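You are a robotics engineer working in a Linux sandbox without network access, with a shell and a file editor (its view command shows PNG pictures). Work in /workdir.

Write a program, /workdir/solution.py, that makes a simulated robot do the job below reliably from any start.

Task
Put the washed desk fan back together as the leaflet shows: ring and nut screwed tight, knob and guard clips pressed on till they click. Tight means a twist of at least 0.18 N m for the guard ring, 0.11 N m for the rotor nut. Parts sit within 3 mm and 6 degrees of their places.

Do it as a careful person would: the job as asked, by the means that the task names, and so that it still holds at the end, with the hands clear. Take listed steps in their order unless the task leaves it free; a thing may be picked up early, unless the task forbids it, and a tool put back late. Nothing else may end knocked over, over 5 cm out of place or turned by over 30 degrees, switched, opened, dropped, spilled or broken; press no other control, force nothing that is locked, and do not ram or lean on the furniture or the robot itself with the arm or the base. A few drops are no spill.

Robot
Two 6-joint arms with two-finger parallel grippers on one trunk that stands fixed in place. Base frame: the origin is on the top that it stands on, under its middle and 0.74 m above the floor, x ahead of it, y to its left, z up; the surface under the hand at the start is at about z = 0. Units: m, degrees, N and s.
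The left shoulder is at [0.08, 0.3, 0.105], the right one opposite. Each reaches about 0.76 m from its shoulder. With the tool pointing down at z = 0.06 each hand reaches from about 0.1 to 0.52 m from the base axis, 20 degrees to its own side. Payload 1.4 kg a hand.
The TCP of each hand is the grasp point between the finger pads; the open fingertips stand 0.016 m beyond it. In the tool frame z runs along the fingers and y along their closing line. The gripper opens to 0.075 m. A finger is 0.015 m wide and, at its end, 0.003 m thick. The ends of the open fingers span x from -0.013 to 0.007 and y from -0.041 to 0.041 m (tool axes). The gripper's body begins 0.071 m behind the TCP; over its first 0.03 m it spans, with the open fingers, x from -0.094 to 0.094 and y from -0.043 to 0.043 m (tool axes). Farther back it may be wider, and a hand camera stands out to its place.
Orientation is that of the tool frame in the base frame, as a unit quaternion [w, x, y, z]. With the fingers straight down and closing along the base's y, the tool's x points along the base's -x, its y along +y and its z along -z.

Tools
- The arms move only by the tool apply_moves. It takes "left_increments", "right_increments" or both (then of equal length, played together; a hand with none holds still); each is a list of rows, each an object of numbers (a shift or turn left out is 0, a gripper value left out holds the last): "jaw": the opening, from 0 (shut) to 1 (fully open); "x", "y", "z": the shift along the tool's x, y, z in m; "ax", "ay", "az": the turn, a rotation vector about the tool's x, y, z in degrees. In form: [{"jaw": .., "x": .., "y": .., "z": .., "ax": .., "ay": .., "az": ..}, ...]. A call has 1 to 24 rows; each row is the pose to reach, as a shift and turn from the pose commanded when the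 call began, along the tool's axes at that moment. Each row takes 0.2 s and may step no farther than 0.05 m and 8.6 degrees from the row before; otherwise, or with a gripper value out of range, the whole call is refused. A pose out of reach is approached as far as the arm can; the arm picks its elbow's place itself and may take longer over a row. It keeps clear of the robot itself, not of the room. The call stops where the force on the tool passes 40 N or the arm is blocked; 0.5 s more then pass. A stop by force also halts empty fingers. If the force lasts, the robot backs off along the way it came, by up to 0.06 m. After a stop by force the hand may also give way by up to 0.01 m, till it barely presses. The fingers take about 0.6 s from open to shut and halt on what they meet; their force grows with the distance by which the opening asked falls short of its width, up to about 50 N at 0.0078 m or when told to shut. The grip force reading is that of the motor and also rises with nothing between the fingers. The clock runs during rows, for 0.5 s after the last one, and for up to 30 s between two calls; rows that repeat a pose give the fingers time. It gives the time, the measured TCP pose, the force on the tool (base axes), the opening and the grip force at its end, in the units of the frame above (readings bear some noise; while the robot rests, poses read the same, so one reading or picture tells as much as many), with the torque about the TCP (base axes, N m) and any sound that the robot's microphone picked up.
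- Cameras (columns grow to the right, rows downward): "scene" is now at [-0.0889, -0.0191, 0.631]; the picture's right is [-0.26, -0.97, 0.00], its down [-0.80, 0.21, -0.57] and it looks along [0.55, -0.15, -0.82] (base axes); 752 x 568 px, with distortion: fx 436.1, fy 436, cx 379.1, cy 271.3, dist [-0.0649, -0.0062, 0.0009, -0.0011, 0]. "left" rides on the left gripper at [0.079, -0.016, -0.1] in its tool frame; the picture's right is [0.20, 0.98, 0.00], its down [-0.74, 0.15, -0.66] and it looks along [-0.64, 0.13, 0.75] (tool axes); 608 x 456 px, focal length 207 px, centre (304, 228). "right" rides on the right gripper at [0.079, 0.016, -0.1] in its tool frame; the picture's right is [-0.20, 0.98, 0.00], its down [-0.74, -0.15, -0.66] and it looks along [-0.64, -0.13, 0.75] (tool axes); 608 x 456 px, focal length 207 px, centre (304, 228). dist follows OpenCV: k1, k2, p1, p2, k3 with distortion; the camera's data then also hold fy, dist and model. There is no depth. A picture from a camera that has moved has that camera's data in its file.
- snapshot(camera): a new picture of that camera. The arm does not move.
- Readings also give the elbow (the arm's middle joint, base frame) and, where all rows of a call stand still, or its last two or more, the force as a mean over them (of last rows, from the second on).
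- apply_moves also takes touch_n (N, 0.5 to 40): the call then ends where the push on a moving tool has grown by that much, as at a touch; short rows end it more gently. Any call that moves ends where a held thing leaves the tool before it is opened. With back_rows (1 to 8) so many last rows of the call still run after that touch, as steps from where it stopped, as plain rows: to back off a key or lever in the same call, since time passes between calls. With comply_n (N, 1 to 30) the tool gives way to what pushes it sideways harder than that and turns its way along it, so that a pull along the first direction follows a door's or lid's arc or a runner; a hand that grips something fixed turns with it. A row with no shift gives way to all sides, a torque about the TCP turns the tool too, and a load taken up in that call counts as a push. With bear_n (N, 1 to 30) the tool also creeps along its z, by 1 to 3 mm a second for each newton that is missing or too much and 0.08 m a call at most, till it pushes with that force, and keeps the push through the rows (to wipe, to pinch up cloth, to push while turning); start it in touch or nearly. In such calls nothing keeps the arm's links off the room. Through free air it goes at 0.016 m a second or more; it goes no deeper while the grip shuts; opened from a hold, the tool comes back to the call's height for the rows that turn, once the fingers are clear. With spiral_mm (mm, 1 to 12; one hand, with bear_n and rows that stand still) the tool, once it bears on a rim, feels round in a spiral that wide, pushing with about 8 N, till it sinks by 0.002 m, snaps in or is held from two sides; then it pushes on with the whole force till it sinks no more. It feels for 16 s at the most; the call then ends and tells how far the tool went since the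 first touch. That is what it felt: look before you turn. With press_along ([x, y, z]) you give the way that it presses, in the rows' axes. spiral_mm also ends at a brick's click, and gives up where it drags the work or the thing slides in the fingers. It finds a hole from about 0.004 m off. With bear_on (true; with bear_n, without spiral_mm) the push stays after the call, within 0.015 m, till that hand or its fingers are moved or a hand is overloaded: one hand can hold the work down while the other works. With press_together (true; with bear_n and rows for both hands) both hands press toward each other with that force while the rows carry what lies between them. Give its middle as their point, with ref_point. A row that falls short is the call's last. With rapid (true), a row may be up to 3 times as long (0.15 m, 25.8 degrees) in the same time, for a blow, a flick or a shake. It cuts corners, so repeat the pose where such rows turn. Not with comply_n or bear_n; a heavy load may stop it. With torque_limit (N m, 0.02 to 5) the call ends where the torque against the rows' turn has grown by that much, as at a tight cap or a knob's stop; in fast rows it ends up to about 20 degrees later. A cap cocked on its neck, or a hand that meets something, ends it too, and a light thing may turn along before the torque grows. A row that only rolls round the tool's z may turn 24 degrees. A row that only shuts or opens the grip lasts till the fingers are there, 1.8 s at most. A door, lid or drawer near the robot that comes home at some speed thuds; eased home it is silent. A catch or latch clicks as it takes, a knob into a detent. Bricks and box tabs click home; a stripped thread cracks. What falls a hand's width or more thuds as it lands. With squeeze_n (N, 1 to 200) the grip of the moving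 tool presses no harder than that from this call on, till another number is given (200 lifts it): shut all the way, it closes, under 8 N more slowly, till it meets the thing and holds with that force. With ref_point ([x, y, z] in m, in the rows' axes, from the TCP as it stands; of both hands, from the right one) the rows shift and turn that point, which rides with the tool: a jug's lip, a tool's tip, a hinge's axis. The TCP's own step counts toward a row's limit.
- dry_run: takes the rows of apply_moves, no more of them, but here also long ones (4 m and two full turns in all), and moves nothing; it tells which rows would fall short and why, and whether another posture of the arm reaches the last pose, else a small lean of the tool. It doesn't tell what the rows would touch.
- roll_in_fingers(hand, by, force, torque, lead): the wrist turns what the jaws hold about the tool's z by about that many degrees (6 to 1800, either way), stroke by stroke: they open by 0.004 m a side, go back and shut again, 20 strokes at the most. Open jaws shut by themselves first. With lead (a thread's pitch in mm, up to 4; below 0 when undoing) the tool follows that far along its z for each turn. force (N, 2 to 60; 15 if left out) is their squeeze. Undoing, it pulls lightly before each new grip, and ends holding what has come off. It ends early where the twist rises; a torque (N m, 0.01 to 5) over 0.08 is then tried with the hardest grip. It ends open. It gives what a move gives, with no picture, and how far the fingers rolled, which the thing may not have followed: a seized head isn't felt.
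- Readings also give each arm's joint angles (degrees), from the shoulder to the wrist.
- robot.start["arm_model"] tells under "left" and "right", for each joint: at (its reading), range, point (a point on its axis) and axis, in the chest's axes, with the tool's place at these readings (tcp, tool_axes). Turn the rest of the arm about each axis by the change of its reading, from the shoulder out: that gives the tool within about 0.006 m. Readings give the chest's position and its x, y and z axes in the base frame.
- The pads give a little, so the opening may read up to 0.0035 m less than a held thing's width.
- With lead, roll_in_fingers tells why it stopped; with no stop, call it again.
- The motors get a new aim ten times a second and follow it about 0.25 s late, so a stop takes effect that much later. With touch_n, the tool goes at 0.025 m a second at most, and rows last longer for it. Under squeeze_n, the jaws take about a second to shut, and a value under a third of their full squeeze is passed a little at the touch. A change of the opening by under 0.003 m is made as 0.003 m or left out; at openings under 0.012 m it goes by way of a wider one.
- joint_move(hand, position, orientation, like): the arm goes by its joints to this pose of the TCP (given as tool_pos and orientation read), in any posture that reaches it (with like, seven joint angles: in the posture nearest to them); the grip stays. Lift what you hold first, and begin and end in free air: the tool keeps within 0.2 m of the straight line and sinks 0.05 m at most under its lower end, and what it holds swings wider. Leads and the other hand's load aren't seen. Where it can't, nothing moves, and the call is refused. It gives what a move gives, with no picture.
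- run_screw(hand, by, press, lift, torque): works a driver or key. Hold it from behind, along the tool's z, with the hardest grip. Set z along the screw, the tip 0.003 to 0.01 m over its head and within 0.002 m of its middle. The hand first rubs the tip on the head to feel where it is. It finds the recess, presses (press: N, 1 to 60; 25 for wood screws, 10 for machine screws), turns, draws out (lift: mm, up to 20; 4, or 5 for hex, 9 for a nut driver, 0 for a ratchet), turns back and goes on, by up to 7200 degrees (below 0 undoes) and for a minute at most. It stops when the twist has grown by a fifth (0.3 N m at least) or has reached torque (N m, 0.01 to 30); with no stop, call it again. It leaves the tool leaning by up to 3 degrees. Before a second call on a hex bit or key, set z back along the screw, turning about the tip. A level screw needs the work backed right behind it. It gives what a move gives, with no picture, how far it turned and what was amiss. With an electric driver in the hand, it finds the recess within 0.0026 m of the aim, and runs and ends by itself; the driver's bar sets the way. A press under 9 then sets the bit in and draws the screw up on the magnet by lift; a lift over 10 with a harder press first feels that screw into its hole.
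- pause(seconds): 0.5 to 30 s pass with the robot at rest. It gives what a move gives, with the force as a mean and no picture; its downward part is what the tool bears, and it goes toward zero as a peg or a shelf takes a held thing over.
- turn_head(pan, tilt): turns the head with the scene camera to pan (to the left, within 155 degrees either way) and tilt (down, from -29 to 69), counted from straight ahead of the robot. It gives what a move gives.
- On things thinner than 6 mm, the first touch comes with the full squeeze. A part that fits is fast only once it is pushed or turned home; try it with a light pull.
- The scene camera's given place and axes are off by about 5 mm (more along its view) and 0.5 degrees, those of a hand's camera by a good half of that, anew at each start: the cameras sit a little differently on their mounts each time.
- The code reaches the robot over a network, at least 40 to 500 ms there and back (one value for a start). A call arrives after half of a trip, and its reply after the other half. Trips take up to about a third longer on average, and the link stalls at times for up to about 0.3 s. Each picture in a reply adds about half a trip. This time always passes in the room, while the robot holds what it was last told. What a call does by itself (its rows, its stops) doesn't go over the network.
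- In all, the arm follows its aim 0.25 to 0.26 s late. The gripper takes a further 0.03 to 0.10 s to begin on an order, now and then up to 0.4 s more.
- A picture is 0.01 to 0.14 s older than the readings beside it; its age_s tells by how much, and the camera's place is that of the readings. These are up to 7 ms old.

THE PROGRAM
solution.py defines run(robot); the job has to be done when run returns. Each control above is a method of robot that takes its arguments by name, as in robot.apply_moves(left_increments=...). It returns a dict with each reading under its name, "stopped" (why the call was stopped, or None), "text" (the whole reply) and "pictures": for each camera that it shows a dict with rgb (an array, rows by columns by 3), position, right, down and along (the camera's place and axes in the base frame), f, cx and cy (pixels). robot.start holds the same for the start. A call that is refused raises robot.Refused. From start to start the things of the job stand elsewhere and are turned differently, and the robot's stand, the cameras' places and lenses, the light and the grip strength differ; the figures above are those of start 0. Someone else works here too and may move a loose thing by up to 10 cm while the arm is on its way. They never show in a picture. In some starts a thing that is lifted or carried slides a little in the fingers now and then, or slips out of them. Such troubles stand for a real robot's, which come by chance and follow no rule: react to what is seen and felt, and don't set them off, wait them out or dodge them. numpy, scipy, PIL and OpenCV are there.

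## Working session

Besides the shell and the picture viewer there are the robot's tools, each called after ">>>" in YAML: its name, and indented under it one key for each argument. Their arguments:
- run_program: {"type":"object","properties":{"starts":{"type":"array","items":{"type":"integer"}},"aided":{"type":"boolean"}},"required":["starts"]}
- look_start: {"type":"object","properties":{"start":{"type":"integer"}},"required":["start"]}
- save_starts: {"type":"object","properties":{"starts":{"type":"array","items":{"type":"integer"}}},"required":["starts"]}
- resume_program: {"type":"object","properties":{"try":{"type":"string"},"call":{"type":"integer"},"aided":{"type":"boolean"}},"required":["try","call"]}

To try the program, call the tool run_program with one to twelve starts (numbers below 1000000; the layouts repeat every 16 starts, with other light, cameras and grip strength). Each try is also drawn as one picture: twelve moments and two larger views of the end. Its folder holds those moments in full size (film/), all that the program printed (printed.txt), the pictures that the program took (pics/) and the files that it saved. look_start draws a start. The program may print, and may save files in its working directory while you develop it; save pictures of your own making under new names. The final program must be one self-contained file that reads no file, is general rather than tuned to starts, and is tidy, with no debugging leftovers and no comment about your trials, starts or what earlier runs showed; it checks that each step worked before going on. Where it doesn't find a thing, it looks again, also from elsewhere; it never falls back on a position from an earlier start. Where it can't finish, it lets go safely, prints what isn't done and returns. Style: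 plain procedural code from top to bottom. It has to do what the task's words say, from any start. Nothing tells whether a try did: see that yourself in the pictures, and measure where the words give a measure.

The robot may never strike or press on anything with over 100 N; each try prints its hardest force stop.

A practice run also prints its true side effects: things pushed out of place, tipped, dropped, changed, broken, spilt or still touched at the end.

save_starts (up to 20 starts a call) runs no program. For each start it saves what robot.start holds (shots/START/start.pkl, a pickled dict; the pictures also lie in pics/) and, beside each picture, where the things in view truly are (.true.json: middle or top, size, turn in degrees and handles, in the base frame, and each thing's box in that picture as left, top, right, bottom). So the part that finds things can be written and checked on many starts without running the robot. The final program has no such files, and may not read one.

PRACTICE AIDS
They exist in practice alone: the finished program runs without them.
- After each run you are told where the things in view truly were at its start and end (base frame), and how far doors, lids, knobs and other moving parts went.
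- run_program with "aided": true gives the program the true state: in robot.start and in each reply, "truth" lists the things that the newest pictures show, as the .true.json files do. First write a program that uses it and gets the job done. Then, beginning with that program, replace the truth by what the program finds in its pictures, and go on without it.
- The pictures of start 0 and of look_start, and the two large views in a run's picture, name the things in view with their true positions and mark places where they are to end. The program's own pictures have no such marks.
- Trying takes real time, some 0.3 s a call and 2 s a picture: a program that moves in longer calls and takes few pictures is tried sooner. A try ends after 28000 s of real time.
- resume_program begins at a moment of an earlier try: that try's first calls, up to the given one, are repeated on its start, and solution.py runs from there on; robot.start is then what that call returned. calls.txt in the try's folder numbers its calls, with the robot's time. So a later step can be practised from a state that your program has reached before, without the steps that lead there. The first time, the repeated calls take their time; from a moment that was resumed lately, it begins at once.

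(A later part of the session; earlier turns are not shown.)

```bash
cd /workdir && cat src/i_assembly.py src/j_main.py
```

```text
# ---------------------------------------------------------------- assembly

SEATS = {    # above the table: where the part ends, where it rests when just put on, the tops of what it passes over
    'knob': (22, 22, [32]), 'rear guard': (105, 105, [168, 121, 108.7]), 'ring': (109, 115, [168, 121]),
    'rotor': (126, 126, [168]), 'nut': (156, 164, [167.3]), 'front guard': (153, 153, [167]), 'clip': (157, 157, [167])}
SNAPS = ('knob', 'clip')
PITCHES = {'ring': 3 * MM, 'nut': 1.25 * MM}
TIGHT = 0.5      # the twist that is read when a thread is surely tight: up to half of it is the joints' friction
BEARING = 14.    # the push on the fan while a thread is tightened
TAPS = np.array([(-0.6, 0), (-2, 0), (1, 0), (-0.6, 1.6), (-0.6, -1.6), (-3.2, 0), (2.2, 0), (-0.6, 3), (-0.6, -3)]) * MM


def work_spot(fan):
    """A pose of the body on bare wood, clear of the loose parts and within easy reach of both hands."""
    posts = posts_of(others_of(fan))[1:]
    outline, best = at_height(base_outline(0)[::4], 0), (math.inf, fan['pose'])
    spots = [upright((x, y, 0), yaw_of(fan['pose']) + turn * DEG)
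             for x in np.arange(0.22, 0.33, 0.01) for y in np.arange(-0.2, 0.2, 0.01) for turn in range(-90, 91, 10)]
    for spot in [fan['pose']] + spots:
        base = apply(spot, outline)
        beside = (np.linalg.norm(base[:, None, :2] - posts[:, :2], axis=2) - posts[:, 2]).min(initial=1.)
        under = (np.linalg.norm(spot[:2, 3] - posts[:, :2], axis=1) - posts[:, 2]).min(initial=1.)
        near, far = sorted(reach(hand, spot[:3, 3]) for hand in HANDS)
        cost = (far + 4 * max(0., 0.255 - near) + 0.8 * max(0., 0.26 - spot[0, 3])
                + 20 * max(0., 0.014 - depth_in('wood', base).min()) + 5 * max(0., 0.035 - beside) + 1.5 * max(0., 0.16 - under)
                + 5 * max(0., 0.1 - np.linalg.norm(base[:, :2], axis=1).min())
                + 0.025 * abs(wrap(yaw_of(spot) - yaw_of(fan['pose']))) + 0.02 * (spot is not fan['pose']))
        best = min(best, (cost, spot), key=lambda pair: pair[0])
    return best[1]


def place_body(kind):
    """Carries the body by its collar, just above the table, to where both hands reach all of the fan."""
    fan = part(kind)
    need(fan is not None, 'the body is not found')
    hand = examine(fan)
    fan['pose'] = upright(fan['pose'][:3, 3] * [1, 1, 0], yaw_of(fan['pose']))
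    spot = work_spot(fan)
    if spot is fan['pose']:
        return
    merit, grip, _ = choose(hand, fan, [spot], 0.035)
    need(merit > 0, 'the body is out of reach')
    take(hand, fan, grip)
    weight = np.array([0, 0, 8., 0, 0, 0])
    for goal, stride in ((raised(tool_now(hand), 0.032), 0.008), (raised(spot @ grip, 0.032), 0.012), (raised(spot @ grip, -0.002), 0.005)):
        corners = line(hand, goal)
        need(corners is not None, 'no way for the body')
        path = paced(hand, corners, stride)
        shares = np.minimum(1, np.linspace(3, 0, len(path))) if stride == 0.005 else np.ones(len(path))
        need(drive(hand, path, [share * weight for share in shares]), 'the body met something')
        carried(hand)
    let_go(hand)
    fan['pose'] = upright(fan['pose'][:3, 3] * [1, 1, 0], yaw_of(fan['pose']))
    examine(fan)


def seats_for(kind):
    """The free places for this kind of part, in the body's frame."""
    height = SEATS[kind][0] * MM
    turn = upright((0, 0, 0), sum(yaw_of(t['seat']) for t in FITTED if t['kind'] == 'rear guard'))
    if kind == 'clip':
        seats = [turn @ pose((*pin * MM, height)) for pin in PINS]
        return [s for s in seats if all(norm(s[:3, 3] - t['seat'][:3, 3]) > 0.02 for t in FITTED)]
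    return [pose((*KNOB_PIN * MM, height))] if kind == 'knob' else [turn @ pose(UP * height)]


def at_level(place, height):
    return raised(place, height - place[2, 3])


def measure(hand, eyes):
    """The held part's pose in the body's frame. The second camera tells how far the part is from the first one.
    Where the part is not seen as it was held, the search widens."""
    fan, item, guesses = part('body'), carried(hand), []
    views = find_fan([look(eye) for eye in eyes])
    fan['doubt'] = np.array([MM, MM, MM, 0.2 * DEG, 0.2 * DEG, 0.4 * DEG])
    for k, wide in enumerate((0., 1., 2., 2., 3., 3.)):
        guess, beside = held(hand, 2 * MM, 1 * MM, 1.5 * DEG), dict(fan)
        if k:
            guess['pose'] = search(views, held(hand, 2 * MM * wide, 1.3 * MM * wide, 3 * DEG * wide), others_of(item), k)['pose']
        fit(views, [guess, beside], others_of(item, fan), spans=(2.2, 1.5, 1, 0.7), sways=[RIGID, STEADY])
        moved = norm(gap(item['pose'], guess['pose']) / ([MM] * 3 + [2 * DEG] * 3))
        guesses.append((guess['fits'] + guess['last'] - 0.025 * moved, -k, guess, beside))
        if max(guesses)[0] > (1.1 if item['shape']['folds'] else 1.45):
            break
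    _, _, guess, beside = max(guesses)
    note_grip(hand, guess)
    fan['pose'] = beside['pose']
    return inv(fan['pose']) @ item['pose']


def tool_for(hand, place):
    """The tool's pose that has the held part at this place in the body's frame; a round part keeps its turn."""
    item, goal = carried(hand), part('body')['pose'] @ place
    step = gap(item['pose'], goal)
    if not item['shape']['folds']:
        step[3:] = np.cross(item['pose'][:3, 2], goal[:3, 2])
    return nudged(item['pose'], step) @ inv(item['grip'])


def line_up(hand, eyes, place, across):
    """Brings the held part, by sight, to where a dip of 5 mm takes it to this place in the body's frame."""
    item = ARM[hand]['load']
    turn = (0.6 if 'guard' in item['kind'] else 1.5) * DEG
    for count in range(5):
        now, origin = measure(hand, eyes), item['grip'][:3, 3]
        above = now[2, 3] - place[2, 3]
        miss = (part('body')['pose'] @ now)[:3, 3] + above * dip_way(hand, origin)[0] - (part('body')['pose'] @ place)[:3, 3]
        tool = tool_for(hand, place)
        askew = norm(gap(tool_now(hand), tool)[3:])
        if 1.5 * MM < above < 8 * MM and norm(miss[:2]) < across * (1 + 0.3 * count) and askew < turn + 1.2 * DEG:
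            break
        if above > 0.012 or norm(miss[:2]) > 0.008:
            need(glide(hand, raised(tool, 0.007)), f"cannot bring the {item['kind']} over its place")
        settle(hand, tool, origin, 0.6 * across, 2 * MM, turn, hover=0.005, tries=4)


def downward(hand, point, force):
    """The force and the torque at the TCP for a push down on this point. High up and off the fan's axis it slants
    inward, so that it passes through the base and does not tip the fan."""
    way = 12.5 * point[2] * (part('body')['pose'][:3, 3] - point) * [1, 1, 0] - UP
    return force * np.concatenate([way, np.cross(point - tool_now(hand)[:3, 3], way)])


def press(hand, point, first, last):
    """Pushes down on what the fingers hold, with a force that goes from the first value to the last."""
    return drive(hand, [ARM[hand]['q']] * 3, [downward(hand, point, force) for force in ((first + last) / 2, last, last)])


def level_on(kind):
    """The height under which a part has got onto its pin, shaft or collar."""
    return (SEATS[kind][2][-1] - (4.5 if kind in SNAPS else 2)) * MM


def insert(hand, seat):
    """Takes the held part over its place and down, with the other hand's camera watching from the side."""
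    item, fan = carried(hand), part('body')
    kind = item['kind']
    rest, gates = SEATS[kind][1] * MM, np.array(SEATS[kind][2]) * MM
    over = fan['pose'] @ at_level(seat, gates[0] + 0.016)
    need(travel(hand, motor_angles(hand, over @ inv(item['grip']))), f'no way over the place of the {kind}')
    carried(hand)
    radius = min(GRIPS[kind][2] / 2, 14) if kind != 'front guard' else 101
    sights = apply(fan['pose'] @ at_level(seat, gates[-1]), np.vstack([dots(radius, 0, 4), dots(radius, 18, 6)]))
    eyes = [hand, other_hand(hand) if watch(other_hand(hand), sights) else 'scene']
    for gate in gates[:-1]:
        line_up(hand, eyes, at_level(seat, gate), 2.5 * MM if gate == gates[0] else 1 * MM)
    for tap in TAPS:
        aside = rot(UP * (heading_of(tool_now(hand)) - yaw_of(fan['pose'])))[:, :2] @ (tap * (kind != 'rear guard' or 0.4))
        line_up(hand, eyes, pose(aside) @ at_level(seat, gates[-1]), 0.8 * MM)
        hover = ARM[hand]['q']
        above = carried(hand)['pose'][2, 3] - fan['pose'][2, 3] - gates[-1]
        dip(hand, item['grip'][:3, 3], above + (0.005 if kind in SNAPS else 0.008))
        now = measure(hand, eyes)
        promising = now[2, 3] < gates[-1] - 2 * MM or norm((now - seat)[:2, 3]) < 2 * MM
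        if promising and (now[2, 3] > level_on(kind) or kind == 'nut'):
            for force in (3, 8) if kind in SNAPS else (3,):
                press(hand, middle_of(item), force, force + 5)
            now = measure(hand, eyes)
        if now[2, 3] < level_on(kind) or clicked():
            break
        drive(hand, paced(hand, [ARM[hand]['q'], hover], 0.005))
    else:
        need(False, f'the {kind} does not go on')
    if now[2, 3] > rest + 2.5 * MM and kind not in SNAPS:
        glide(hand, tool_for(hand, at_level(seat, rest - 0.002)), 0.006, learn=False)
    return eyes


def clicked():
    return any(sound in NOW['heard'] for sound in ('snap', 'click'))


def press_home(hand):
    """Presses harder and harder till the part clicks."""
    force = 3
    while force < 34 and not clicked() and press(hand, middle_of(carried(hand)), force, force + 3):
        force += 3
    press(hand, middle_of(carried(hand)), force if clicked() else 0, 0)
    need(clicked(), f"the {carried(hand)['kind']} does not click")


def is_on(item):
    """Whether a part has got onto its pin, shaft or collar."""
    if item is not NOW['stray']:
        return False
    now = inv(part('body')['pose']) @ item['pose']
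    return now[2, 3] < level_on(item['kind']) and norm((now - item['seat'])[:2, 3]) < 0.008


def sits(views, item):
    """Tells whether a part is seen level on its seat, and notes how it is turned."""
    fan, seen = part('body'), dict(item, doubt=np.array([0.7 * MM, 0.7 * MM, 2.5 * MM, 1.5 * DEG, 1.5 * DEG, 2 * DEG]))
    views = find_fan(views)
    seen['pose'] = fan['pose'] @ item['seat']
    fit(views, [seen], others_of(item), sways=[RIGID] * len(views))
    now = inv(fan['pose']) @ seen['pose']
    if (seen['fits'] < 0.25 or seen['lugs'] < 0.4 and 'guard' in item['kind']
            or abs((now - item['seat'])[2, 3]) > 3 * MM or lean_of(now) > 4 * DEG):
        return False
    item['seat'] = upright(item['seat'][:3, 3], yaw_of(now if item['kind'] in ('rear guard', 'rotor') else item['seat']))
    return True


def widest_stroke(hand, item):
    """The merit of the best stroke with which this hand can turn the part, its angle, its first heading and the tool's tilt."""
    place = part('body')['pose'] @ item['seat']
    room, strokes = room_at(hand, item, place), [(-9., 0., 0., 0.)]
    for tilt in np.radians(range(8, 41, 4)):
        count = 0
        for heading in bearing(hand, place[:3, 3]) + np.radians(range(-65, 66, 5)):
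            easy = ease(hand, item, pose(place[:3, 3]) @ grip_on(item['kind'], heading, tilt), 0.045, room, BEARING) > 0.3
            count = count + 1 if easy else 0
            if count > 4:
                strokes.append(((count - 1) * 5 * DEG - 2 * tilt, (count - 1) * 5 * DEG, heading, tilt))
    return max(strokes)


def swing(hand, tools, **options):
    """Takes the tool through these poses, which lie close together."""
    corners = [ARM[hand]['q']]
    for tool in tools:
        corners.append(motor_angles(hand, tool, corners[-1]))
        need(margin(hand, corners[-1]) > 0, 'the turn is out of reach')
    return drive(hand, paced(hand, corners, 0.03), **options)


def twist(hand):
    """The torque against a clockwise turn, with the joints' friction in it."""
    return NOW['reply'][hand + '_wrist_torque'][2]


def tighten(hand, tools):
    """Creeps through these poses till the twist stays high enough. It bears down, so that the fan does not turn along."""
    point, last, tight = apply(tool_now(hand), PINCH), 0., False
    press(hand, point, 0, BEARING)
    for tool in tools:
        q = motor_angles(hand, tool, ARM[hand]['q'])
        if tight or margin(hand, q) < 0 or not drive(hand, [q] * 2, [downward(hand, point, BEARING)] * 2):
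            break
        now = twist(hand)
        last, tight = now, now > TIGHT and last > 0.7 * TIGHT
    press(hand, point, BEARING, 0)
    return tight


def screw(kind):
    """Screws a part down clockwise, stroke by stroke: briskly at first, and slowly where the seat is near."""
    fan, item = part('body'), next(t for t in FITTED if t['kind'] == kind)
    seat, rest = np.array(SEATS[kind][:2]) * MM
    whole = 2 * math.pi * math.ceil((rest - seat) / PITCHES[kind] - 0.5)
    need(all([park(hand) for hand in HANDS]), 'an arm is in the way')
    (_, stroke, first, tilt), hand = max((widest_stroke(hand, item), hand) for hand in HANDS)
    need(stroke > 0, f'no room to turn the {kind}')

    def grip(heading, turned):
        height = rest - (rest - seat) * min(1., turned / whole) + MM
        return pose(apply(fan['pose'], UP * height)) @ grip_on(kind, heading, tilt)

    def arc(start, end, rate, step=8 * DEG):
        headings = np.linspace(start, end, 2 + int(abs(end - start) / step))[1:]
        return [grip(h, item['turned'] + rate * (start - h)) for h in headings]

    set_jaw(hand, opening_for(item))
    need(travel(hand, motor_angles(hand, raised(grip(first - stroke / 2, item['turned']), 0.045))), f'no way to the {kind}')
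    find_fan([look(hand)])
    need(glide(hand, raised(grip(first - stroke / 2, item['turned']), 0.002)), f'no way down to the {kind}')
    tight, resisted = False, False
    while not tight and item['turned'] < 1.5 * whole + math.pi:
        to_go = whole - item['turned'] - 10 * DEG
        slowly = resisted or -120 * DEG < to_go < 6 * DEG
        span = min(stroke, 45 * DEG if slowly else to_go if to_go > 0 else math.pi)
        start, here = first - (stroke - span) / 2, first + wrap(heading_of(tool_now(hand)) - first)
        need(swing(hand, arc(here, start, 0), learn=True), f'the fingers caught on the {kind}')
        settle(hand, grip(start, item['turned']), PINCH, 1 * MM, 1 * MM, 2 * DEG, tries=2)
        set_jaw(hand, 0.)
        need(holds(hand, item), f'missed the {kind}')
        before = heading_of(tool_now(hand))
        if slowly:
            tight, resisted = tighten(hand, arc(start, start - span, 1, 2.5 * DEG)), False
        else:
            resisted = not swing(hand, arc(start, start - span, 1), torque_limit=0.25) or twist(hand) > 0.3
            drive(hand, [ARM[hand]['q']] * 2)
        item['turned'] += wrap(before - heading_of(tool_now(hand)))
        set_jaw(hand, opening_for(item))
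    rise(hand, 0.06)
    need(tight, f'the {kind} does not get tight')
    item['seat'] = at_level(item['seat'], seat)
    need(sits([look(hand)], item), f'the {kind} is not down on its seat')
    del item['turned']
    fan['shape'] = fan_shape()


def find_stray(item):
    """Tells whether a part that was on its way onto the fan now rests on or by its seat. Returns the views of that."""
    fan, (_, rest, gates) = part('body'), SEATS[item['kind']]
    place = apply(fan['pose'] @ item['seat'], UP * height_of(item))
    views, guesses = find_fan(close_views(place, 0.11, 0.35)[0], [STEADY] * 3), []
    for height in (rest, *gates[-2:]):
        guess = dict(item, pose=fan['pose'] @ at_level(item['seat'], height * MM), doubt=np.array([3 * MM] * 3 + [4 * DEG] * 3))
        guess['frame'] = pose(middle_of(guess))
        fit(views, [search(views, guess, WORLD)], WORLD)
        guesses.append((guess['fits'] + guess['lugs'], -len(guesses), guess))
    item.update({key: max(guesses)[2][key] for key in ('pose', 'fits', 'lugs')})
    return views if item['fits'] > 0.45 or item['fits'] > 0.3 and item['lugs'] > 0.4 else None


def take_again(item, lift, force):
    """Takes hold of a part that rests by its seat, and lifts it clear unless it only has to be pressed. Returns the hand."""
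    fan, kind, home = part('body'), item['kind'], item['home']
    WORLD.append(item)
    need(all([park(hand) for hand in HANDS]), 'an arm is in the way')
    plans = [(*choose(hand, item, [fan['pose'] @ item['seat']], lift, force), hand) for hand in HANDS]
    merit, grip, goal, hand = max(plans, key=lambda plan: plan[0])
    need(merit > 0, f'cannot get at the {kind}')
    take(hand, item, grip)
    item.update(seat=inv(fan['pose']) @ goal, home=home)
    if kind not in SNAPS or not is_on(item):
        need(rise(hand, fan['pose'][2, 3] + (SEATS[kind][2][0] + 16) * MM - item['pose'][2, 3]), f'cannot lift the {kind}')
    return hand


def put_on(hand):
    """Puts the held part on its seat, presses it till it clicks or looks whether it sits, and lets go."""
    item = carried(hand)
    eyes = [] if is_on(item) else insert(hand, item['seat'])
    if item['kind'] in SNAPS:
        press_home(hand)
    let_go(hand)
    need(item['kind'] in SNAPS or sits([look(eye) for eye in eyes], item), f"the {item['kind']} does not sit right")


def mount(kind):
    """Fetches a part and puts it on the fan. One that was left by its seat is taken from there."""
    fan, item = part('body'), NOW['stray']
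    need(fan is not None, 'the fan is not found')
    fan['pose'] = upright(fan['pose'][:3, 3] * [1, 1, 0], yaw_of(fan['pose']))
    seat, rest, gates = SEATS[kind]
    lift, force = (gates[0] - seat + 20) * MM, 24 if kind in SNAPS else 8
    views = find_stray(item) if item else None
    if not views:
        NOW.update(stray=None, heard='')
        hand, goal = fetch(kind, [fan['pose'] @ s for s in seats_for(kind)], lift, force)
        item = NOW['stray'] = carried(hand)
        item['seat'] = at_level(inv(fan['pose']) @ goal, rest * MM)
        put_on(hand)
    elif not (is_on(item) and (clicked() or kind not in SNAPS) and sits(views, item)):
        put_on(take_again(item, lift, force))
    if kind in PITCHES:
        item['turned'] = 0.
    WORLD[:], NOW['stray'] = others_of(item), None
    FITTED.append(item)
    fan['shape'] = fan_shape()


# ---------------------------------------------------------------- start-up

CALIBRATION = [    # bearing inward, radius, height, heading off the bearing, tilt
    (0, .28, .27, 0, 30), (0, .42, .26, 35, 35), (-10, .33, .32, 45, 50), (20, .45, .30, 0, 55),
    (20, .30, .25, -45, 35), (40, .42, .27, -40, 40), (40, .27, .31, -10, 45), (10, .25, .26, 25, 25)]


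def swing_to(hand, q):
    drive(hand, paced(hand, [ARM[hand]['q'], q], 0.035), learn=True)


def calibrate_robot():
    """Shows each hand's camera the room from many postures, high above the parts."""
    for hand in HANDS:
        here = tool_now(hand)[:3, 3]
        side = bearing(hand, here)
        swing_to(hand, posture(hand, around(hand, side, min(reach(hand, here), 0.42), 0.25), side, 0.3))
    views = []
    for extra in (0, 7):
        for hand, inward in zip(HANDS, (-DEG, DEG)):
            for angle, radius, height, heading, tilt in CALIBRATION:
                place = around(hand, inward * (angle + extra), radius, height)
                swing_to(hand, posture(hand, place, inward * (angle + heading + extra), (tilt + extra) * DEG))
                views.append(look(hand))
            swing_to(hand, parked(hand))
        for pan in (35, -35, 0):
            call('turn_head', pan=pan + extra, tilt=58)
            views.append(look('scene'))
        fitting = calibrate(views)
        if all(sum(n > 30 for v, n in zip(views, fitting) if v['name'] == hand) >= 6 for hand in HANDS):
            break
    return [v for v, n in zip(views, fitting) if n > 40]


def level_stand(views):
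    """Sets the robot's frame level with the table, by the large parts that stand on it."""
    pairs = []
    for item in filter(None, map(part, ('body', 'rear guard', 'front guard'))):
        best = seeing(views, item)[:6]
        seen = thing(item['kind'], item['pose'], 6 * MM, 5 * MM, 1.5 * DEG, 4 * DEG)
        fit(best, [search(best[:3], seen)], sways=[(0.2 * MM, 0.03 * DEG)] * len(best))
        if seen['fits'] > 0.3:
            pairs.append((item, seen['pose']))
    if pairs:
        STAND['pose'] = pose((0, 0, 0), rot(np.cross(np.median([t[:3, 2] for _, t in pairs], 0), UP)))
        STAND['pose'][2, 3] = np.median([item['pose'][2, 3] - (STAND['pose'] @ t)[2, 3] for item, t in pairs])


def start_up(robot):
    NOW.update(robot=robot, heard='', mistaken=[], stray=None)
    for hand in HANDS:
        set_up_arm(hand, robot.start)
    take_readings(robot.start)
    views = calibrate_robot()
    find_parts([v for k, v in enumerate(views) if k % 2 or v['name'] == 'scene'], 0.6)
    level_stand(views)
    survey()


# --------------------------------------------------------------------- job

STEPS = [(place_body, 'body'), (mount, 'knob'), (mount, 'rear guard'), (mount, 'ring'), (screw, 'ring'), (mount, 'rotor'),
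         (mount, 'nut'), (screw, 'nut'), (mount, 'front guard')] + 4 * [(mount, 'clip')]


def empty_hands():
    """Puts down what a hand holds, and takes both hands out of the way."""
    for hand in HANDS:
        item = ARM[hand]['load']
        if item is not None and holds(hand, item) and not is_on(carried(hand)):
            rise(hand, 0.07)
            home = item['home'] @ inv(item['grip'])
            put_down(hand, [home] + spare_spots(hand, item, item['grip'], np.clip(tilt_of(home), -0.4, 0.65)))
            NOW['stray'] = None
        ARM[hand]['load'] = None
        drive(hand, [ARM[hand]['q']] * 2)
        set_jaw(hand, min(FULL_GAP, finger_gap(hand) + 0.014))
        if norm(parked(hand) - ARM[hand]['q']) > 4 * DEG:
            rise(hand, 0.05)
    return all([park(hand) for hand in 2 * HANDS][2:])


def attempt(step, *arguments):
    """Does a step; after a setback it clears the hands, looks round and tries again."""
    for count in range(9):
        try:
            if count:
                empty_hands()
                survey()
            step(*arguments)
            NOW['mistaken'] = []
            return True
        except (RuntimeError, NOW['robot'].Refused) as trouble:
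            print(f'Setback: {trouble}.')
    return False


def run(robot):
    start_up(robot)
    steps = list(STEPS)
    while steps and attempt(*steps[0]):
        steps.pop(0)
    attempt(empty_hands)
    print('Not done: ' + ', '.join(f'{step.__name__} {kind}' for step, kind in steps) if steps else 'The fan is put together.')
```

```bash
cd /workdir && cat runs/049_start187/printed.txt | tail -30; grep -n "Setback\|snap\|click" runs/049_start187/log.txt | cut -c1-200 | head -60
```

```text
Setback: the rear guard is not where it was seen.
Setback: the clip does not click.
Setback: the clip does not click.
Setback: the clip does not click.
Setback: the clip does not click.
Setback: the clip does not click.
Setback: the clip does not click.
Setback: the clip does not click.
Setback: the clip does not click.
Setback: the clip does not click.
Not done: mount clip, mount clip, mount clip
27:[127 220]   >> apply_moves None heard: snap
194:[652 1231]   >> apply_moves None heard: snap
225:[705 1326] TROUBLE the clip does not click
247:[771 1451] TROUBLE the clip does not click
269:[835 1568] TROUBLE the clip does not click
291:[902 1688] TROUBLE the clip does not click
313:[970 1810] TROUBLE the clip does not click
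335:[1035 1928] TROUBLE the clip does not click
357:[1101 2048] TROUBLE the clip does not click
379:[1165 2164] TROUBLE the clip does not click
401:[1229 2282] TROUBLE the clip does not click
```

```bash
cd /workdir && cat src/b_motion.py && cat src/h_handling.py
```

```text
# ------------------------------------------------------------------ motion
# Each joint is a spring with friction. Aims are set beyond the wanted angles by what the
# friction takes, and by what is needed for a push.

STIFF = np.array([80., 80., 80., 10., 10., 10.])    # N m per radian
SCATTER = 0.16 * DEG                                # how exactly a joint can be put


def need(condition, trouble):
    if not condition:
        raise RuntimeError(trouble)


def call(name, **arguments):
    reply = getattr(NOW['robot'], name)(**arguments)
    if 'left_tool_pos' in reply:
        take_readings(reply)
    NOW['heard'] += reply['text'].partition('heard:')[2].partition('\n')[0]
    return reply


def take_readings(reply):
    NOW['reply'] = reply
    for hand in HANDS:
        arm = ARM[hand]
        w, x, y, z = reply[hand + '_orientation']
        read = pose(reply[hand + '_tool_pos'], Rotation.from_quat([x, y, z, w]).as_matrix())
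        q = np.radians(reply[hand + '_joint angles'])[JOINTS]
        tool, points, axes = chain(hand, q)
        weight = np.array([1 / 1e-4] * 3 + [1 / 8e-4] * 3)
        j = levers(tool[:3, 3], points, axes) * weight[:, None]
        q = q + np.linalg.solve(j.T @ j + np.eye(6) / 6e-4 ** 2, j.T @ (gap(tool, read) * weight))
        moved = np.abs(q - arm['q']) > 0.08 * DEG
        arm['slack'] = np.clip(arm['slack'] - (q - arm['q']) * moved, -PLAY, PLAY)
        arm['q'] = q


def tool_now(hand):
    return true_tool(hand, ARM[hand]['q'], ARM[hand]['slack'])


def rows_for(hand, aims, jaw):
    start = chain(hand, ARM[hand]['aim'])[0]
    rows = []
    for q in aims:
        t = inv(start) @ chain(hand, q)[0]
        values = np.concatenate([t[:3, 3], np.degrees(rotvec(t[:3, :3]))])
        rows.append(dict(zip(('x', 'y', 'z', 'ax', 'ay', 'az'), map(float, values))))
        if jaw is not None:
            rows[-1]['jaw'] = float(min(1., max(0., jaw)))
    return rows


def play(hand, aims, jaw=None, **options):
    """Sends a hand through these joint aims. Tells whether it ran without a stop. From a posture that the robot
    refuses, it goes some way back."""
    arm = ARM[hand]
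    path = [arm['aim']]
    for q in aims:
        step = gap(chain(hand, path[-1])[0], chain(hand, q)[0])
        path += list(np.linspace(path[-1], q, 2 + int(max(norm(step[:3]) / 0.046, norm(step[3:]) / (7.9 * DEG))))[1:])
    for first in range(1, len(path), 24):
        piece = path[first:first + 24]
        reply = call('apply_moves', **{hand + '_increments': rows_for(hand, piece, jaw)}, **options)
        if reply['stopped']:
            arm['aim'] = arm['q']
            return False
        if 'out of reach' in reply['text']:
            last = np.linalg.norm(np.array(path) - arm['q'], axis=1).argmin()
            arm['barred'] += path[last + 1:last + 2]
            arm['aim'] = arm['q']
            call('joint_move', hand=hand, position=reply[hand + '_tool_pos'], orientation=reply[hand + '_orientation'],
                 like=reply[hand + '_joint angles'])
            if last:
                play(hand, path[max(0, last - 4):last][::-1])
            return False
        arm['aim'] = piece[-1]
    return True


def drive(hand, path, pushes=None, learn=False, **options):
    """Takes the motors through these angles. Pushes: a force and a torque at the TCP for each of them."""
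    arm = ARM[hand]
    aims, held, way = [], arm['q'], np.zeros(6)
    for k, q in enumerate(path):
        moving = np.abs(q - held) > 0.06 * DEG
        way, held = np.where(moving, np.sign(q - held), way), np.where(moving, q, held)
        aims.append(q + arm['sag'] + way * arm['drag'])
        if pushes is not None:
            aims[-1] += jacobian(hand, q).T @ pushes[k] / STIFF
    done = play(hand, np.clip(aims, *(arm['range'] + [0.3 * DEG, -0.3 * DEG]).T), **options)
    if done and learn:
        miss = np.clip(path[-1] - arm['q'], -0.6 * DEG, 0.6 * DEG) * np.abs(way)
        arm['sag'] = arm['sag'] + 0.45 * miss
        arm['drag'] = np.clip(arm['drag'] + 0.15 * miss * way, 0.1 * DEG, 1.2 * DEG)
    return done


def paced(hand, corners, stride):
    """Motor angles along these corners, a row's length apart, that start and end gently."""
    fine = np.vstack([np.linspace(a, b, 5)[1:] for a, b in zip(corners, corners[1:])])
    fine = np.vstack([corners[0], fine])
    tools = [chain(hand, q)[0] for q in fine]
    steps = [gap(a, b) for a, b in zip(tools, tools[1:])]
    way = np.cumsum([0] + [max(norm(s[:3]) / stride, norm(s[3:]) / min(6.5 * DEG, 5 * stride), 1e-6) for s in steps])
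    last = min(1., way[-1])
    main = np.linspace(0, way[-1] - 0.6 * last, math.ceil(way[-1] - 0.6 * last) + 1)
    stops = np.concatenate([[0.35 * main[1]], main[1:], way[-1] - last * np.array([0.3, 0.12, 0.035, 0])])
    return list(np.array([np.interp(stops, way, angles) for angles in fine.T]).T)


def line(hand, target):
    """Motor angles along the straight line to this pose, or None."""
    corners = [ARM[hand]['q']]
    start = true_tool(hand, corners[0])
    step = gap(start, target)
    count = math.ceil(max(norm(step[:3]) / 0.015, norm(step[3:]) / (10 * DEG), 1))
    for k in range(1, count + 1):
        corners.append(motor_angles(hand, nudged(start, step * k / count), corners[-1]))
        if margin(hand, corners[-1]) < min(0.7 * DEG, margin(hand, corners[0])):
            return None
    return corners


def glide(hand, target, stride=0.012, learn=True):
    corners = line(hand, target)
    return corners is not None and drive(hand, paced(hand, corners, stride), learn=learn)


def dip_way(hand, point):
    """How this point of the tool moves for each metre that the shoulder alone lowers it, and the angles for that."""
    tool, points, axes = chain(hand, link_angles(hand, ARM[hand]['q']))
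    lever = footing(hand)[:3, :3] @ levers(apply(tool, point), points, axes)[:3, 1]
    return lever / -lever[2], np.eye(6)[1] / -lever[2]


def dip(hand, point, depth):
    """Lowers or lifts the hand by the shoulder alone: the other joints stick, so the path is exact."""
    q, step = ARM[hand]['q'], depth * dip_way(hand, point)[1]
    return drive(hand, [q + step * f for f in np.linspace(0, 1, 3 + int(abs(depth) / 0.002))[1:]] + [q + step])


def settle(hand, target, point, across=0.5 * MM, up=1.2 * MM, turn=1. * DEG, hover=0., tries=7):
    """Brings this point of the tool to its place in the target pose, moving only the joints that help.

    With hover it ends that much higher, from where a dip leads to the place."""
    weight = np.diag(1 / np.array([across, across, up, turn, turn, turn]))
    if hover:
        way, angles = dip_way(hand, point)
        weight[:2, 2] = way[:2] / across
        target = nudged(target, -hover * jacobian(hand, ARM[hand]['q']) @ angles)
    for attempt in range(tries + 1):
        q = ARM[hand]['q']
        error = weight @ gap(tool_now(hand) @ pose(point), target @ pose(point))
        if max(norm(error[:2]), abs(error[2]), norm(error[3:])) < 1 or attempt == tries:
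            return norm(error[:2]) < 2
        tool, points, axes = chain(hand, link_angles(hand, q))
        j = weight @ levers(apply(tool, point), points, axes)
        choices = []
        for subset in range(1, 64):
            used = j * [(subset >> i) & 1 for i in range(6)]
            step = np.linalg.solve(used.T @ used + np.eye(6) / (20 * DEG) ** 2, used.T @ error)
            choices.append((norm(error - used @ step) ** 2 + norm(used * SCATTER) ** 2, subset, step))
        step = min(choices)[2]
        step = np.where(np.abs(step) > 1e-9, np.sign(step) * np.maximum(np.abs(step), 0.07 * DEG), 0)
        if not drive(hand, [q + step * f for f in (0.5, 0.85, 1)], learn=True):
            return False


def set_jaw(hand, opening):
    """Opens or shuts the fingers; returns the gap between them."""
    play(hand, [ARM[hand]['aim']] * 2, opening / FULL_GAP)
    return finger_gap(hand)


def finger_gap(hand):
    return NOW['reply'][hand + '_finger_gap']


# -------------------------------------------------------------- close looks

def height_of(item):
    return item['shape']['posts'][:, 3].max()


def middle_of(item):
    return apply(item['pose'], UP * height_of(item) / 2)


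def close_views(point, distance, handy=0.):
    """Two or three views of a point from near by, from different sides, and the hand that took them:
    by choice the one whose reach to it is nearer to the handy one."""
    for hand in sorted(HANDS, key=lambda h: abs(reach(h, point) - handy)):
        views, side = [], bearing(hand, point)
        need(park(other_hand(hand)), 'the other arm is in the way')
        for turns in ((-0.8, -1.2, -0.5), (0.8, 1.2, 0.5), (0.,)):
            choices = (posture(hand, point, side + turn, tilt, (0.2 * distance + aside, 0, distance + farther))
                       for tilt in (0.3, 0.6, 0.9) for farther in (0, 0.04) for turn in turns for aside in (-0.012, 0.03))
            if travel(hand, next((q for q in choices if roomy(hand, q)), None)):
                views.append(look(hand))
        if len(views) > 1:
            return views, hand
    need(False, 'cannot get a close look')


def resting_poses(item):
    """How a small part may rest where it is: upright, on its head, or on its side in any direction."""
    half, radius = height_of(item) / 2, item['shape']['posts'][0, 2]
    x, y, _ = middle_of(item)
    turns = [(0, 0, half), (math.pi, 0, half)] + [(math.pi / 2, k * math.pi / 4, radius) for k in range(8)]
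    return [upright((x, y, floor_height((x, y)) + z), yaw) @ pose(rotation=rot([0, lean, 0])) @ pose(-half * UP)
            for lean, yaw, z in turns]


def hole_below(views, item):
    """Above zero where the ends that are seen agree with a dark hole in the part's underside, below where not."""
    evidence, radius = 0., item['shape']['posts'][0, 2] / MM
    for view in views:
        grey = view['rgb'].astype(np.float32).mean(2)
        for z, sign in ((0, -1), (height_of(item) / MM, 1)):
            sight = apply(inv(item['pose']), view['pose'][:3, 3])
            facing = sign * sight[2] / norm(sight)
            face = np.vstack([dots(share * radius, z, 12) for share in (0.1, 0.25, 0.4, 0.55, 0.7)])
            dark, light = np.percentile(sample(grey, project(view, apply(item['pose'], face))[None]), [10, 80])
            if facing > 0.3:
                evidence += sign * facing * (dark / light - 0.72)
    return evidence


def examine(item):
    """Looks at a part from near by, to learn its exact pose and which way up it is. Returns the hand that looked."""
    large = item['shape']['folds'] > 0
    views, hand = close_views(apply(item['pose'], UP * 0.7 * height_of(item)), 0.12 if large else 0.085)
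    guesses = []
    for place in [item['pose']] if large else resting_poses(item):
        lean = 0.3 if item['kind'] == 'body' else 2.
        guess = dict(item, pose=place, doubt=np.array([5 * MM, 5 * MM, 2.5 * MM, lean * DEG, lean * DEG, (4 if large else 15) * DEG]))
        guess['frame'] = pose(middle_of(guess))
        fit(views, [search(views, guess, others_of(item))], others_of(item))
        evidence = 0. if large or item['kind'] == 'ring' else np.clip(hole_below(views, guess), -0.2, 0.2)
        afloat = max(0., abs(middle_of(guess)[2] - apply(place, UP * height_of(item) / 2)[2]) / MM - 3)
        guesses.append((guess['fits'] + evidence - 0.04 * afloat + 0.05 * (lean_of(place) < 0.5), -len(guesses), guess))
    best = max(guesses)[2]
    item.update(pose=best['pose'], fits=best['fits'])
    if item['fits'] < (0.3 if large else 0.45):
        NOW['mistaken'].append((item['kind'], item['pose'][:3, 3]))
        need(False, f"the {item['kind']} is not where it was seen")
    map_rims(views, item)
    return hand


def shifted_onto(view, item, others):
    """The view, shifted so that the thing lies on its edges."""
    seen = search([view], dict(item, doubt=np.array([4 * MM] * 3 + [0.1 * DEG] * 3)), others)
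    return dict(view, pose=item['pose'] @ inv(seen['pose']) @ view['pose'])


def fit_fan(views, sways):
    """Refines the fan's pose by these views, or notes that it is not there. Returns the views, refined too.

    The guards look much the same when turned by a wire's spacing; their lugs tell."""
    fan, guesses, guarded = part('body'), [], not missing('rear guard')
    firm = [view for view, sway in zip(views, sways) if sway != LOOSE]
    for k, (across, turn) in enumerate(((2, 0), (3, 0), (6, 0), (6, -10), (6, 10), (6, -20), (6, 20), (6, -30), (18, 0))):
        doubt = np.array([across * MM] * 2 + [2 * MM, 0.3 * DEG, 0.3 * DEG, min(3, across / 2) * DEG])
        guess = dict(fan, pose=fan['pose'] @ upright((0, 0, 0), turn * DEG), doubt=doubt)
        if k:
            search(firm, guess, others_of(fan))
        fit(firm, [guess], others_of(fan), spans=(3, 2.2, 1.5), sways=[RIGID] * len(firm))
        moved = [shifted_onto(view, guess, others_of(fan)) if sway == LOOSE else view for view, sway in zip(views, sways)]
        refined = fit(moved, [guess], others_of(fan), spans=(6, 4.5, 3, 2.2, 1.5, 1, 0.7)[3 * guarded:], sways=sways)
        guesses.append((guess['fits'] + guarded * guess['lugs'] - 0.016 * min(k, 3) ** 2, -k, guess, refined))
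        if k and max(guesses)[0] > (1. if guarded else 0.45):
            break
    _, _, best, refined = max(guesses)
    fan.update(best if best['fits'] > 0.3 else dict(fits=0.))
    return refined


def find_fan(views, sways=(RIGID, LOOSE, LOOSE)):
    views = fit_fan(views, sways)
    need(part('body')['fits'], 'the fan is not where it was')
    return views


def watch(hand, sights):
    """Brings this hand's camera to see these points, across the other camera's line of sight."""
    other, camera, point = other_hand(hand), ARM[hand]['camera'], sights.mean(0)
    solids = [(t['pose'], s) for t in others_of(ARM[other]['load']) for s in t['shape']['solids'] if s['radius'] > 0.02]
    solids += [(tool_now(other), s) for s in gripper_solids(finger_gap(other))]
    own = [(np.eye(4), s) for s in gripper_solids(finger_gap(hand))]
    (posts, worker), balls = surroundings(hand), hand_balls(hand, finger_gap(hand))
    room = posts, np.vstack([worker] + [worker - [0, 0, drop, 0] for drop in (0.03, 0.06)])
    first = math.atan2(*(point - apply(tool_now(other), ARM[other]['camera'][:3, 3]))[1::-1])
    draws = np.random.default_rng(0).uniform([-1.3, 0.1, 0.17, -0.8, 0.], [1.3, 0.9, 0.42, 0.8, 1.3], (2500, 5))
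    draws[:, 0] += bearing(hand, point)
    costs = 4 * draws[:, 2] - np.abs(np.sin(draws[:, 0] - first)) + 0.7 * np.abs(draws[:, 1] - 0.35) + 0.15 * np.abs(draws[:, 3])
    found = []
    for cost, (azimuth, elevation, distance, aside, tilt) in zip(np.sort(costs), draws[np.argsort(costs)]):
        eye = point - distance * rot(UP * azimuth) @ [math.cos(elevation), 0, -math.sin(elevation)]
        axes = hand_axes(azimuth + aside, tilt)
        tool = pose(eye - axes @ camera[:3, 3], axes)
        local = apply(inv(tool @ camera), point)
        if (np.any(np.abs(local[:2]) > local[2] * np.array([1., 0.75]))
< truncated lines 307-314 >
...(), len(found), q))
        if len(found) == 60:
            break
    return any(travel(hand, q) for _, _, q in sorted(found)[:5])


# ------------------------------------------------------------------- grips

PINCH = np.array([0, 0, 0.010])    # the middle of the fingertips' pads, in the tool frame
GRIPS = {    # how far from the axis the part is taken, how low the fingertips go, its width there, the opening for it
    'body': (0, 110, 26, 50), 'knob': (0, 3.5, 26, 38), 'rear guard': (87.7, 35, 6.5, 24), 'ring': (0, 2.5, 43.4, 56),
    'rotor': (0, 21.5, 36, 52), 'nut': (0, 3.5, 28, 41), 'front guard': (0, 35.5, 44, 62), 'clip': (0, 4, 14.2, 26)}
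HEADINGS = np.arange(0, 360, 10)


def opening_for(item):
    return GRIPS[item['kind']][3] * MM


def pinch_at(point, lowest, heading, tilt):
    """The tool's pose with the pads over this point and the fingertips' lower corners this high above it."""
    axes = hand_axes(heading, tilt)
    return pose(point + UP * (lowest + 6 * MM * (math.cos(tilt) + abs(math.sin(tilt)))) - axes @ PINCH, axes)


def grip_on(kind, heading, tilt):
    """The tool's pose in the part's frame. An off-centre grip closes along the radius."""
    radius, lowest = np.array(GRIPS[kind][:2]) * MM
    return pinch_at(radius * hand_axes(heading, tilt)[:, 1], lowest, heading, tilt)


def room_at(hand, item, place):
    """The surroundings for handling the part at this place, without what it stands on and what goes into it."""
    posts, others = surroundings(hand, [item])
    within = np.linalg.norm(posts[:, :2] - place[:2, 3], axis=1) + posts[:, 2] < GRIPS[item['kind']][2] * MM / 2 + MM
    return posts[~within & (posts[:, 3] > place[2, 3] + 4.5 * MM)], others


def ease(hand, item, tool, lift, room, force=0.):
    """How easily the hand works at this pose and above it, pushing down with the force: 1 at best; below zero, not at all."""
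    aside = abs(wrap(heading_of(tool) - bearing(hand, tool[:3, 3])))
    low = motor_angles(hand, tool) if aside < 105 * DEG else None
    high = motor_angles(hand, raised(tool, lift), low) if margin(hand, low) > 2 * DEG else None
    if margin(hand, high) < 2 * DEG or force and margin(hand, low - force * jacobian(hand, low)[2] / STIFF) < 1.5 * DEG:
        return -1.
    free = min(clearance(arm_balls(hand, q, hand_balls(hand, opening_for(item))), *room, floor=-1.) for q in (low, high))
    return min(free / 0.012, margin(hand, low) / (10 * DEG), margin(hand, high) / (6 * DEG), 1.) * (1 - 0.07 * aside)


def off_rims(hand, item, tool):
    """Shifts a grip a little if that keeps the closing fingers off a tray's rim. Returns how well, 1 at best, and the pose."""
    balls = np.vstack([hand_balls(hand, opening) for opening in np.linspace(GRIPS[item['kind']][2] * MM, opening_for(item), 3)])
    balls = np.c_[apply(tool, balls[:, :3]), balls[:, 3]]
    balls = balls[balls[:, 2] - balls[:, 3] < RIM + 4 * MM]
    ahead, options = np.cross(tool[:3, 1], UP), []
    for along, up in [(along, up) for up in (0, 2.5, 4.5) for along in (0, 2.5, -2.5)]:
        shift = (along * ahead + up * UP) * MM
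        room = (post_room(balls + [*shift, 0], FLOOR['rims']) - balls[:, 3]).min(initial=1.)
        options.append((min(1., (room + 1.5 * MM) / (4.5 * MM)) * (1 - 0.06 * abs(along) - 0.17 * up), -len(options), shift))
        if options[0][0] >= 1:
            break
    merit, _, shift = max(options)
    return merit, pose(shift) @ tool


def pick_ease(hand, item, tool, room):
    """How easily the part is picked up with the tool about here, and the grip for that."""
    merit = ease(hand, item, tool, 0.04, room)
    free, tool = off_rims(hand, item, tool) if merit > 0 else (merit, tool)
    return min(merit, free), inv(item['pose']) @ tool


def choose(hand, item, goals, lift, force=0.):
    """The easiest way to take the part to one of the goals: its merit, the grip, and the goal, turned as need be."""
    kind, period = item['kind'], 360 // (item['shape']['folds'] or len(HEADINGS))
    headings = HEADINGS[np.abs(wrap(HEADINGS, 90)) <= 20] if GRIPS[kind][0] else HEADINGS
    rooms = [room_at(hand, item, place) for place in [item['pose'], *goals]]
    best = -1., None, None
    for tilt in sorted(range(-24, 45, 4), key=lambda t: abs(t - 15)):
        if best[0] > 0.95 - 0.004 * abs(tilt - 15):
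            break
        tools = [grip_on(kind, a * DEG, tilt * DEG) for a in headings]
        picks, grips = zip(*[pick_ease(hand, item, item['pose'] @ tool, rooms[0]) for tool in tools])
        picks = np.array(picks)
        for goal, room in zip(goals, rooms[1:]) if picks.max() > 0 else ():
            puts = np.array([ease(hand, item, goal @ tool, lift, room, force) for tool in tools])
            merits = np.where((headings[:, None] - headings) % period == 0,
                              0.8 * np.minimum(picks[:, None], puts) + 0.1 * (picks[:, None] + puts), -1.)
            i, k = np.unravel_index(merits.argmax(), merits.shape)
            merit = merits[i, k] * (1.1 - 0.4 * reach(hand, goal[:3, 3]) - 0.004 * abs(tilt - 15))
            if min(picks[i], puts[k]) > 0 and merit > best[0]:
                best = merit, grips[i], goal @ upright((0, 0, 0), (headings[k] - headings[i]) * DEG)
    return best


# ---------------------------------------------------------------- handling

def holds(hand, item):
    width = GRIPS[item['kind']][2]
    return 0.8 * width - 2 < finger_gap(hand) / MM < width + 0.8


def carried(hand):
    """The part in this hand, with its pose brought up to date."""
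    item = ARM[hand]['load']
    need(holds(hand, item), f"the {item['kind']} has left the fingers")
    item['pose'] = tool_now(hand) @ item['grip']
    return item


def rise(hand, height):
    for share in (1., 0.7, 0.4):
        if line(hand, raised(tool_now(hand), share * height)) is not None:
            return glide(hand, raised(tool_now(hand), share * height), learn=False)


def take(hand, item, grip):
    """Looks once more from just above the part, then shuts the fingers on it."""
    kind = item['kind']
    set_jaw(hand, opening_for(item))
    need(travel(hand, motor_angles(hand, raised(item['pose'] @ grip, 0.035))), f'no way to the {kind}')
    views, guesses = [look(hand)], []
    for k, across in enumerate((2 * MM, 4 * MM)):
        guess = dict(item, doubt=np.array([across, across, 0.5 * MM, 0.3 * DEG, 0.3 * DEG, 1 * DEG]))
        fit(views, [search(views, guess, others_of(item)) if k else guess], others_of(item))
        guesses.append((guess['fits'] - 0.08 * k, -k, guess))
        if guess['fits'] > 0.75 * item['fits']:
            break
    need(max(guesses)[0] > 0.45 * item['fits'], f'the {kind} has been moved')
    item.update(max(guesses)[2])
    tool = item['pose'] @ grip
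    need(glide(hand, raised(tool, 0.003)), f'no way down to the {kind}')
    settle(hand, tool, PINCH, 0.8 * MM, 0.8 * MM, tries=5)
    set_jaw(hand, 0.)
    need(holds(hand, item), f'missed the {kind}')
    item.update(home=item['pose'], grip=inv(tool_now(hand)) @ item['pose'])
    if not GRIPS[kind][0]:
        axis = item['grip'][:3, 2]
        item['grip'][:3, :3] = rot(np.cross(axis, axis * [1, 0, 1])) @ item['grip'][:3, :3]
    item['grip'][1, 3] -= apply(item['grip'] @ grip, PINCH)[1] if GRIPS[kind][0] else apply(item['grip'], UP * height_of(item) / 2)[1]
    ARM[hand]['load'] = item


def held(hand, far, across, turn):
    """A copy of the held part, with its doubt along and across its camera's line of sight, and about the closing line.
    What is held by its hub may also have spun."""
    item, tool = ARM[hand]['load'], tool_now(hand)
    by_rim = GRIPS[item['kind']][0] > 0
    sight = (PINCH if by_rim else apply(inv(tool), middle_of(item))) - ARM[hand]['camera'][:3, 3]
    wobble = (2.5 if by_rim else 0.5) * DEG
    return dict(item, frame=tool @ pose(PINCH, rot([0, math.atan2(sight[0], sight[2]), 0])),
                doubt=np.array([across, 0.4 * MM, far, wobble, turn, wobble]), spin=1.6 * turn * (item['kind'] == 'rotor'))


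def note_grip(hand, seen):
    item = ARM[hand]['load']
    item.update(fits=seen['fits'], last=seen['last'])
    need(item['fits'] > 0.25, f"cannot make out the {item['kind']} in the fingers")
    item.update(pose=seen['pose'], grip=inv(tool_now(hand)) @ seen['pose'])


def see_load(hand, view):
    """Finds how the part sits in the fingers, searching more widely where it has slid. The hand's own camera can
    hardly tell how far off the part is, so that stays as it was."""
    item, guesses = carried(hand), []
    for k, wide in enumerate((1., 1., 2., 2., 2., 3., 3.)):
        guess = held(hand, 0.3 * MM, 2 * MM * wide, 2.5 * DEG * wide)
        if k:
            search([view], guess, others_of(item), k)
        fit([view], [guess], others_of(item), spans=(4, 3, 2.2, 1.5, 1, 0.7), sways=[RIGID])
        guesses.append((guess['fits'] - 0.05 * min(k, 2), -k, guess))
        if guess['fits'] > 0.65 - 0.05 * min(k, 2):
            break
    note_grip(hand, max(guesses)[2])


def pick_up(hand, item, grip):
    take(hand, item, grip)
    need(rise(hand, 0.04), f"cannot lift the {item['kind']}")
    see_load(hand, look(hand))


def let_go(hand):
    item = carried(hand)
    drive(hand, [ARM[hand]['q']] * 2)
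    set_jaw(hand, opening_for(item))
    ARM[hand]['load'] = None
    rise(hand, 0.06)


def underside(item, place):
    return min(apply(place, s['points'])[:, 2].min() for s in item['shape']['solids'])


def grounded(item, grip, tool):
    """The tool's pose straight above or below this one at which the part, or else the fingertips, meet the table."""
    lowest = min(underside(item, tool @ grip), apply(tool, [(-0.007, 0, 0.016), (0.007, 0, 0.016)])[:, 2].min())
    return raised(tool, floor_height((tool @ grip)[:3, 3]) - lowest)


def put_down(hand, tools):
    """Sets the load on the table, with the tool straight above or below the first of these poses that it can reach."""
    item = ARM[hand]['load']
    for tool in tools:
        tool = grounded(carried(hand), item['grip'], tool)
        if travel(hand, motor_angles(hand, raised(tool, 0.03))) and glide(hand, raised(tool, 0.006)):
            settle(hand, raised(tool, 0.004), PINCH, 2 * MM, 1 * MM, 2 * DEG, tries=3)
            dip(hand, PINCH, 0.004)
            return let_go(hand)
    need(False, f"no way to put the {item['kind']} down")


def free_places(item):
    """Points on wood or tray where there is room for the part and the fingers, the roomiest first."""
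    points, radius = GRID[::7, ::7].reshape(-1, 3), np.linalg.norm(item['shape']['edges'][:, 0, :2], axis=1).max()
    posts = np.vstack([posts_of(others_of(item)), FLOOR['heaps']])
    room = (np.linalg.norm(points[:, None, :2] - posts[:, :2], axis=2) - posts[:, 2]).min(1) - radius
    flat = np.maximum(depth_in('wood', points), depth_in('tray', points)) - radius
    inner = (points[:, 0] > 0.15) & (points[:, 0] < FLOOR['back'] - 0.06) & (np.abs(points[:, 1]) < min(FLOOR['side'].values()) - 0.14)
    merit = np.minimum(room - 0.03, 2 * flat - 0.04) * inner
    return [p + UP * floor_height(p) for p in points[np.argsort(-merit)[:(merit > 0).sum()]]]


def spare_spots(hand, item, grip, tilt):
    """Poses of the tool, at this tilt, in which a part so held can be set down and taken up again."""
    room, found = surroundings(hand, [item]), []
    for place in [p for p in free_places(item) if 0.2 < reach(hand, p) < 0.38][:40]:
        for aside in (0.7, -0.7, 0):
            axes = hand_axes(bearing(hand, place) + aside, tilt)
            tool = grounded(item, grip, pose(place - axes @ grip[:3, 3], axes))
            if len(found) < 6 and ease(hand, item, tool, 0.03, room) > 0.25:
                found.append(tool)
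    return found


def turn_over(hand, item):
    """Tips a small part that lies on its side or head toward upright. Where it lies awkwardly, it is first laid elsewhere."""
    axis, middle = item['pose'][:3, 2], middle_of(item)
    floor = np.append(middle[:2], underside(item, item['pose']))
    along = math.atan2(axis[1], axis[0])
    tips = [(-31, 44), (-28, 44), (-26, 42), (-20, 42), (-26, 36)][2 * (axis[2] > -0.7):]
    if axis[2] > -0.7:
        headings = [along + side + off for off in (0, 0.25, -0.25) for side in (0, math.pi)]
        moves = [(h, *tip[::-1 if k % 2 else 1]) for k, h in enumerate(headings) for tip in tips]
    else:
        headings = bearing(hand, floor) + np.array([0.7, -0.7, 0, 1.4, -1.4])
        moves = [(h, *tip[::way]) for tip in tips for h in headings for way in (-1, 1)]
    room = surroundings(hand, [item])
    for heading, first, second in moves + [(h, tilt, tilt) for h in headings for tilt in (10, 25, -5, -20, 38)]:
        tool = pinch_at(floor, max(2 * MM, middle[2] - floor[2] - 8 * MM), heading, first * DEG)
        merit, grip = pick_ease(hand, item, tool, room)
        spots = spare_spots(hand, item, inv(grip), second * DEG) if merit > 0.15 else []
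        if spots:
            pick_up(hand, item, grip)
            put_down(hand, spots)
            return
    need(False, f"cannot turn the {item['kind']} over")


def hand_across(hand, item, plan, least):
    """Moves a part to where the plan for it has more than this merit for one of the hands, if there is such a place."""
    places = sorted(free_places(item), key=lambda p: max(reach(h, p) for h in HANDS))
    places = places[:40:5] + [p for p in places if 0.22 < reach(hand, p) < 0.3][:12:4]
    for place in places:
        moved = dict(item, pose=upright(place))
        merit, grip, moved['pose'] = choose(hand, item, [moved['pose']], 0.03)
        if merit > 0.15:
            home, item['pose'] = item['pose'], moved['pose']
            better = any(plan(h)[0] > least for h in HANDS)
            item['pose'] = home
            if better:
                pick_up(hand, item, grip)
                put_down(hand, [moved['pose'] @ inv(item['grip'])])
                return True
    return False


def fetch(kind, goals, lift, force):
    """Picks up a part of this kind so that it can go to one of the goals. Returns the hand and that goal."""
    loose = [t for t in WORLD if t['kind'] == kind]
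    need(loose, f'no {kind} is found')
    item = min(loose, key=lambda t: min(reach(h, t['pose'][:3, 3]) for h in HANDS) - 0.5 * t['merit'])
    plan = lambda hand: (*choose(hand, item, goals, lift, force), hand)
    for _ in range(7):
        near = examine(item)
        if lean_of(item['pose']) > 0.5:
            turn_over(near, item)
            continue
        merit, grip, goal, hand = best = plan(near)
        if merit < 0.45 and park(near):
            merit, grip, goal, hand = max(best, plan(other_hand(near)), key=lambda p: p[0])
        if merit >= 0.45 or not hand_across(near, item, plan, max(0.05, merit + 0.2)):
            need(merit > 0.03, f'cannot get a good grip on the {kind}')
            pick_up(hand, item, grip)
            return hand, goal
    need(False, f'cannot get the {kind} to stand where it can be taken')
```

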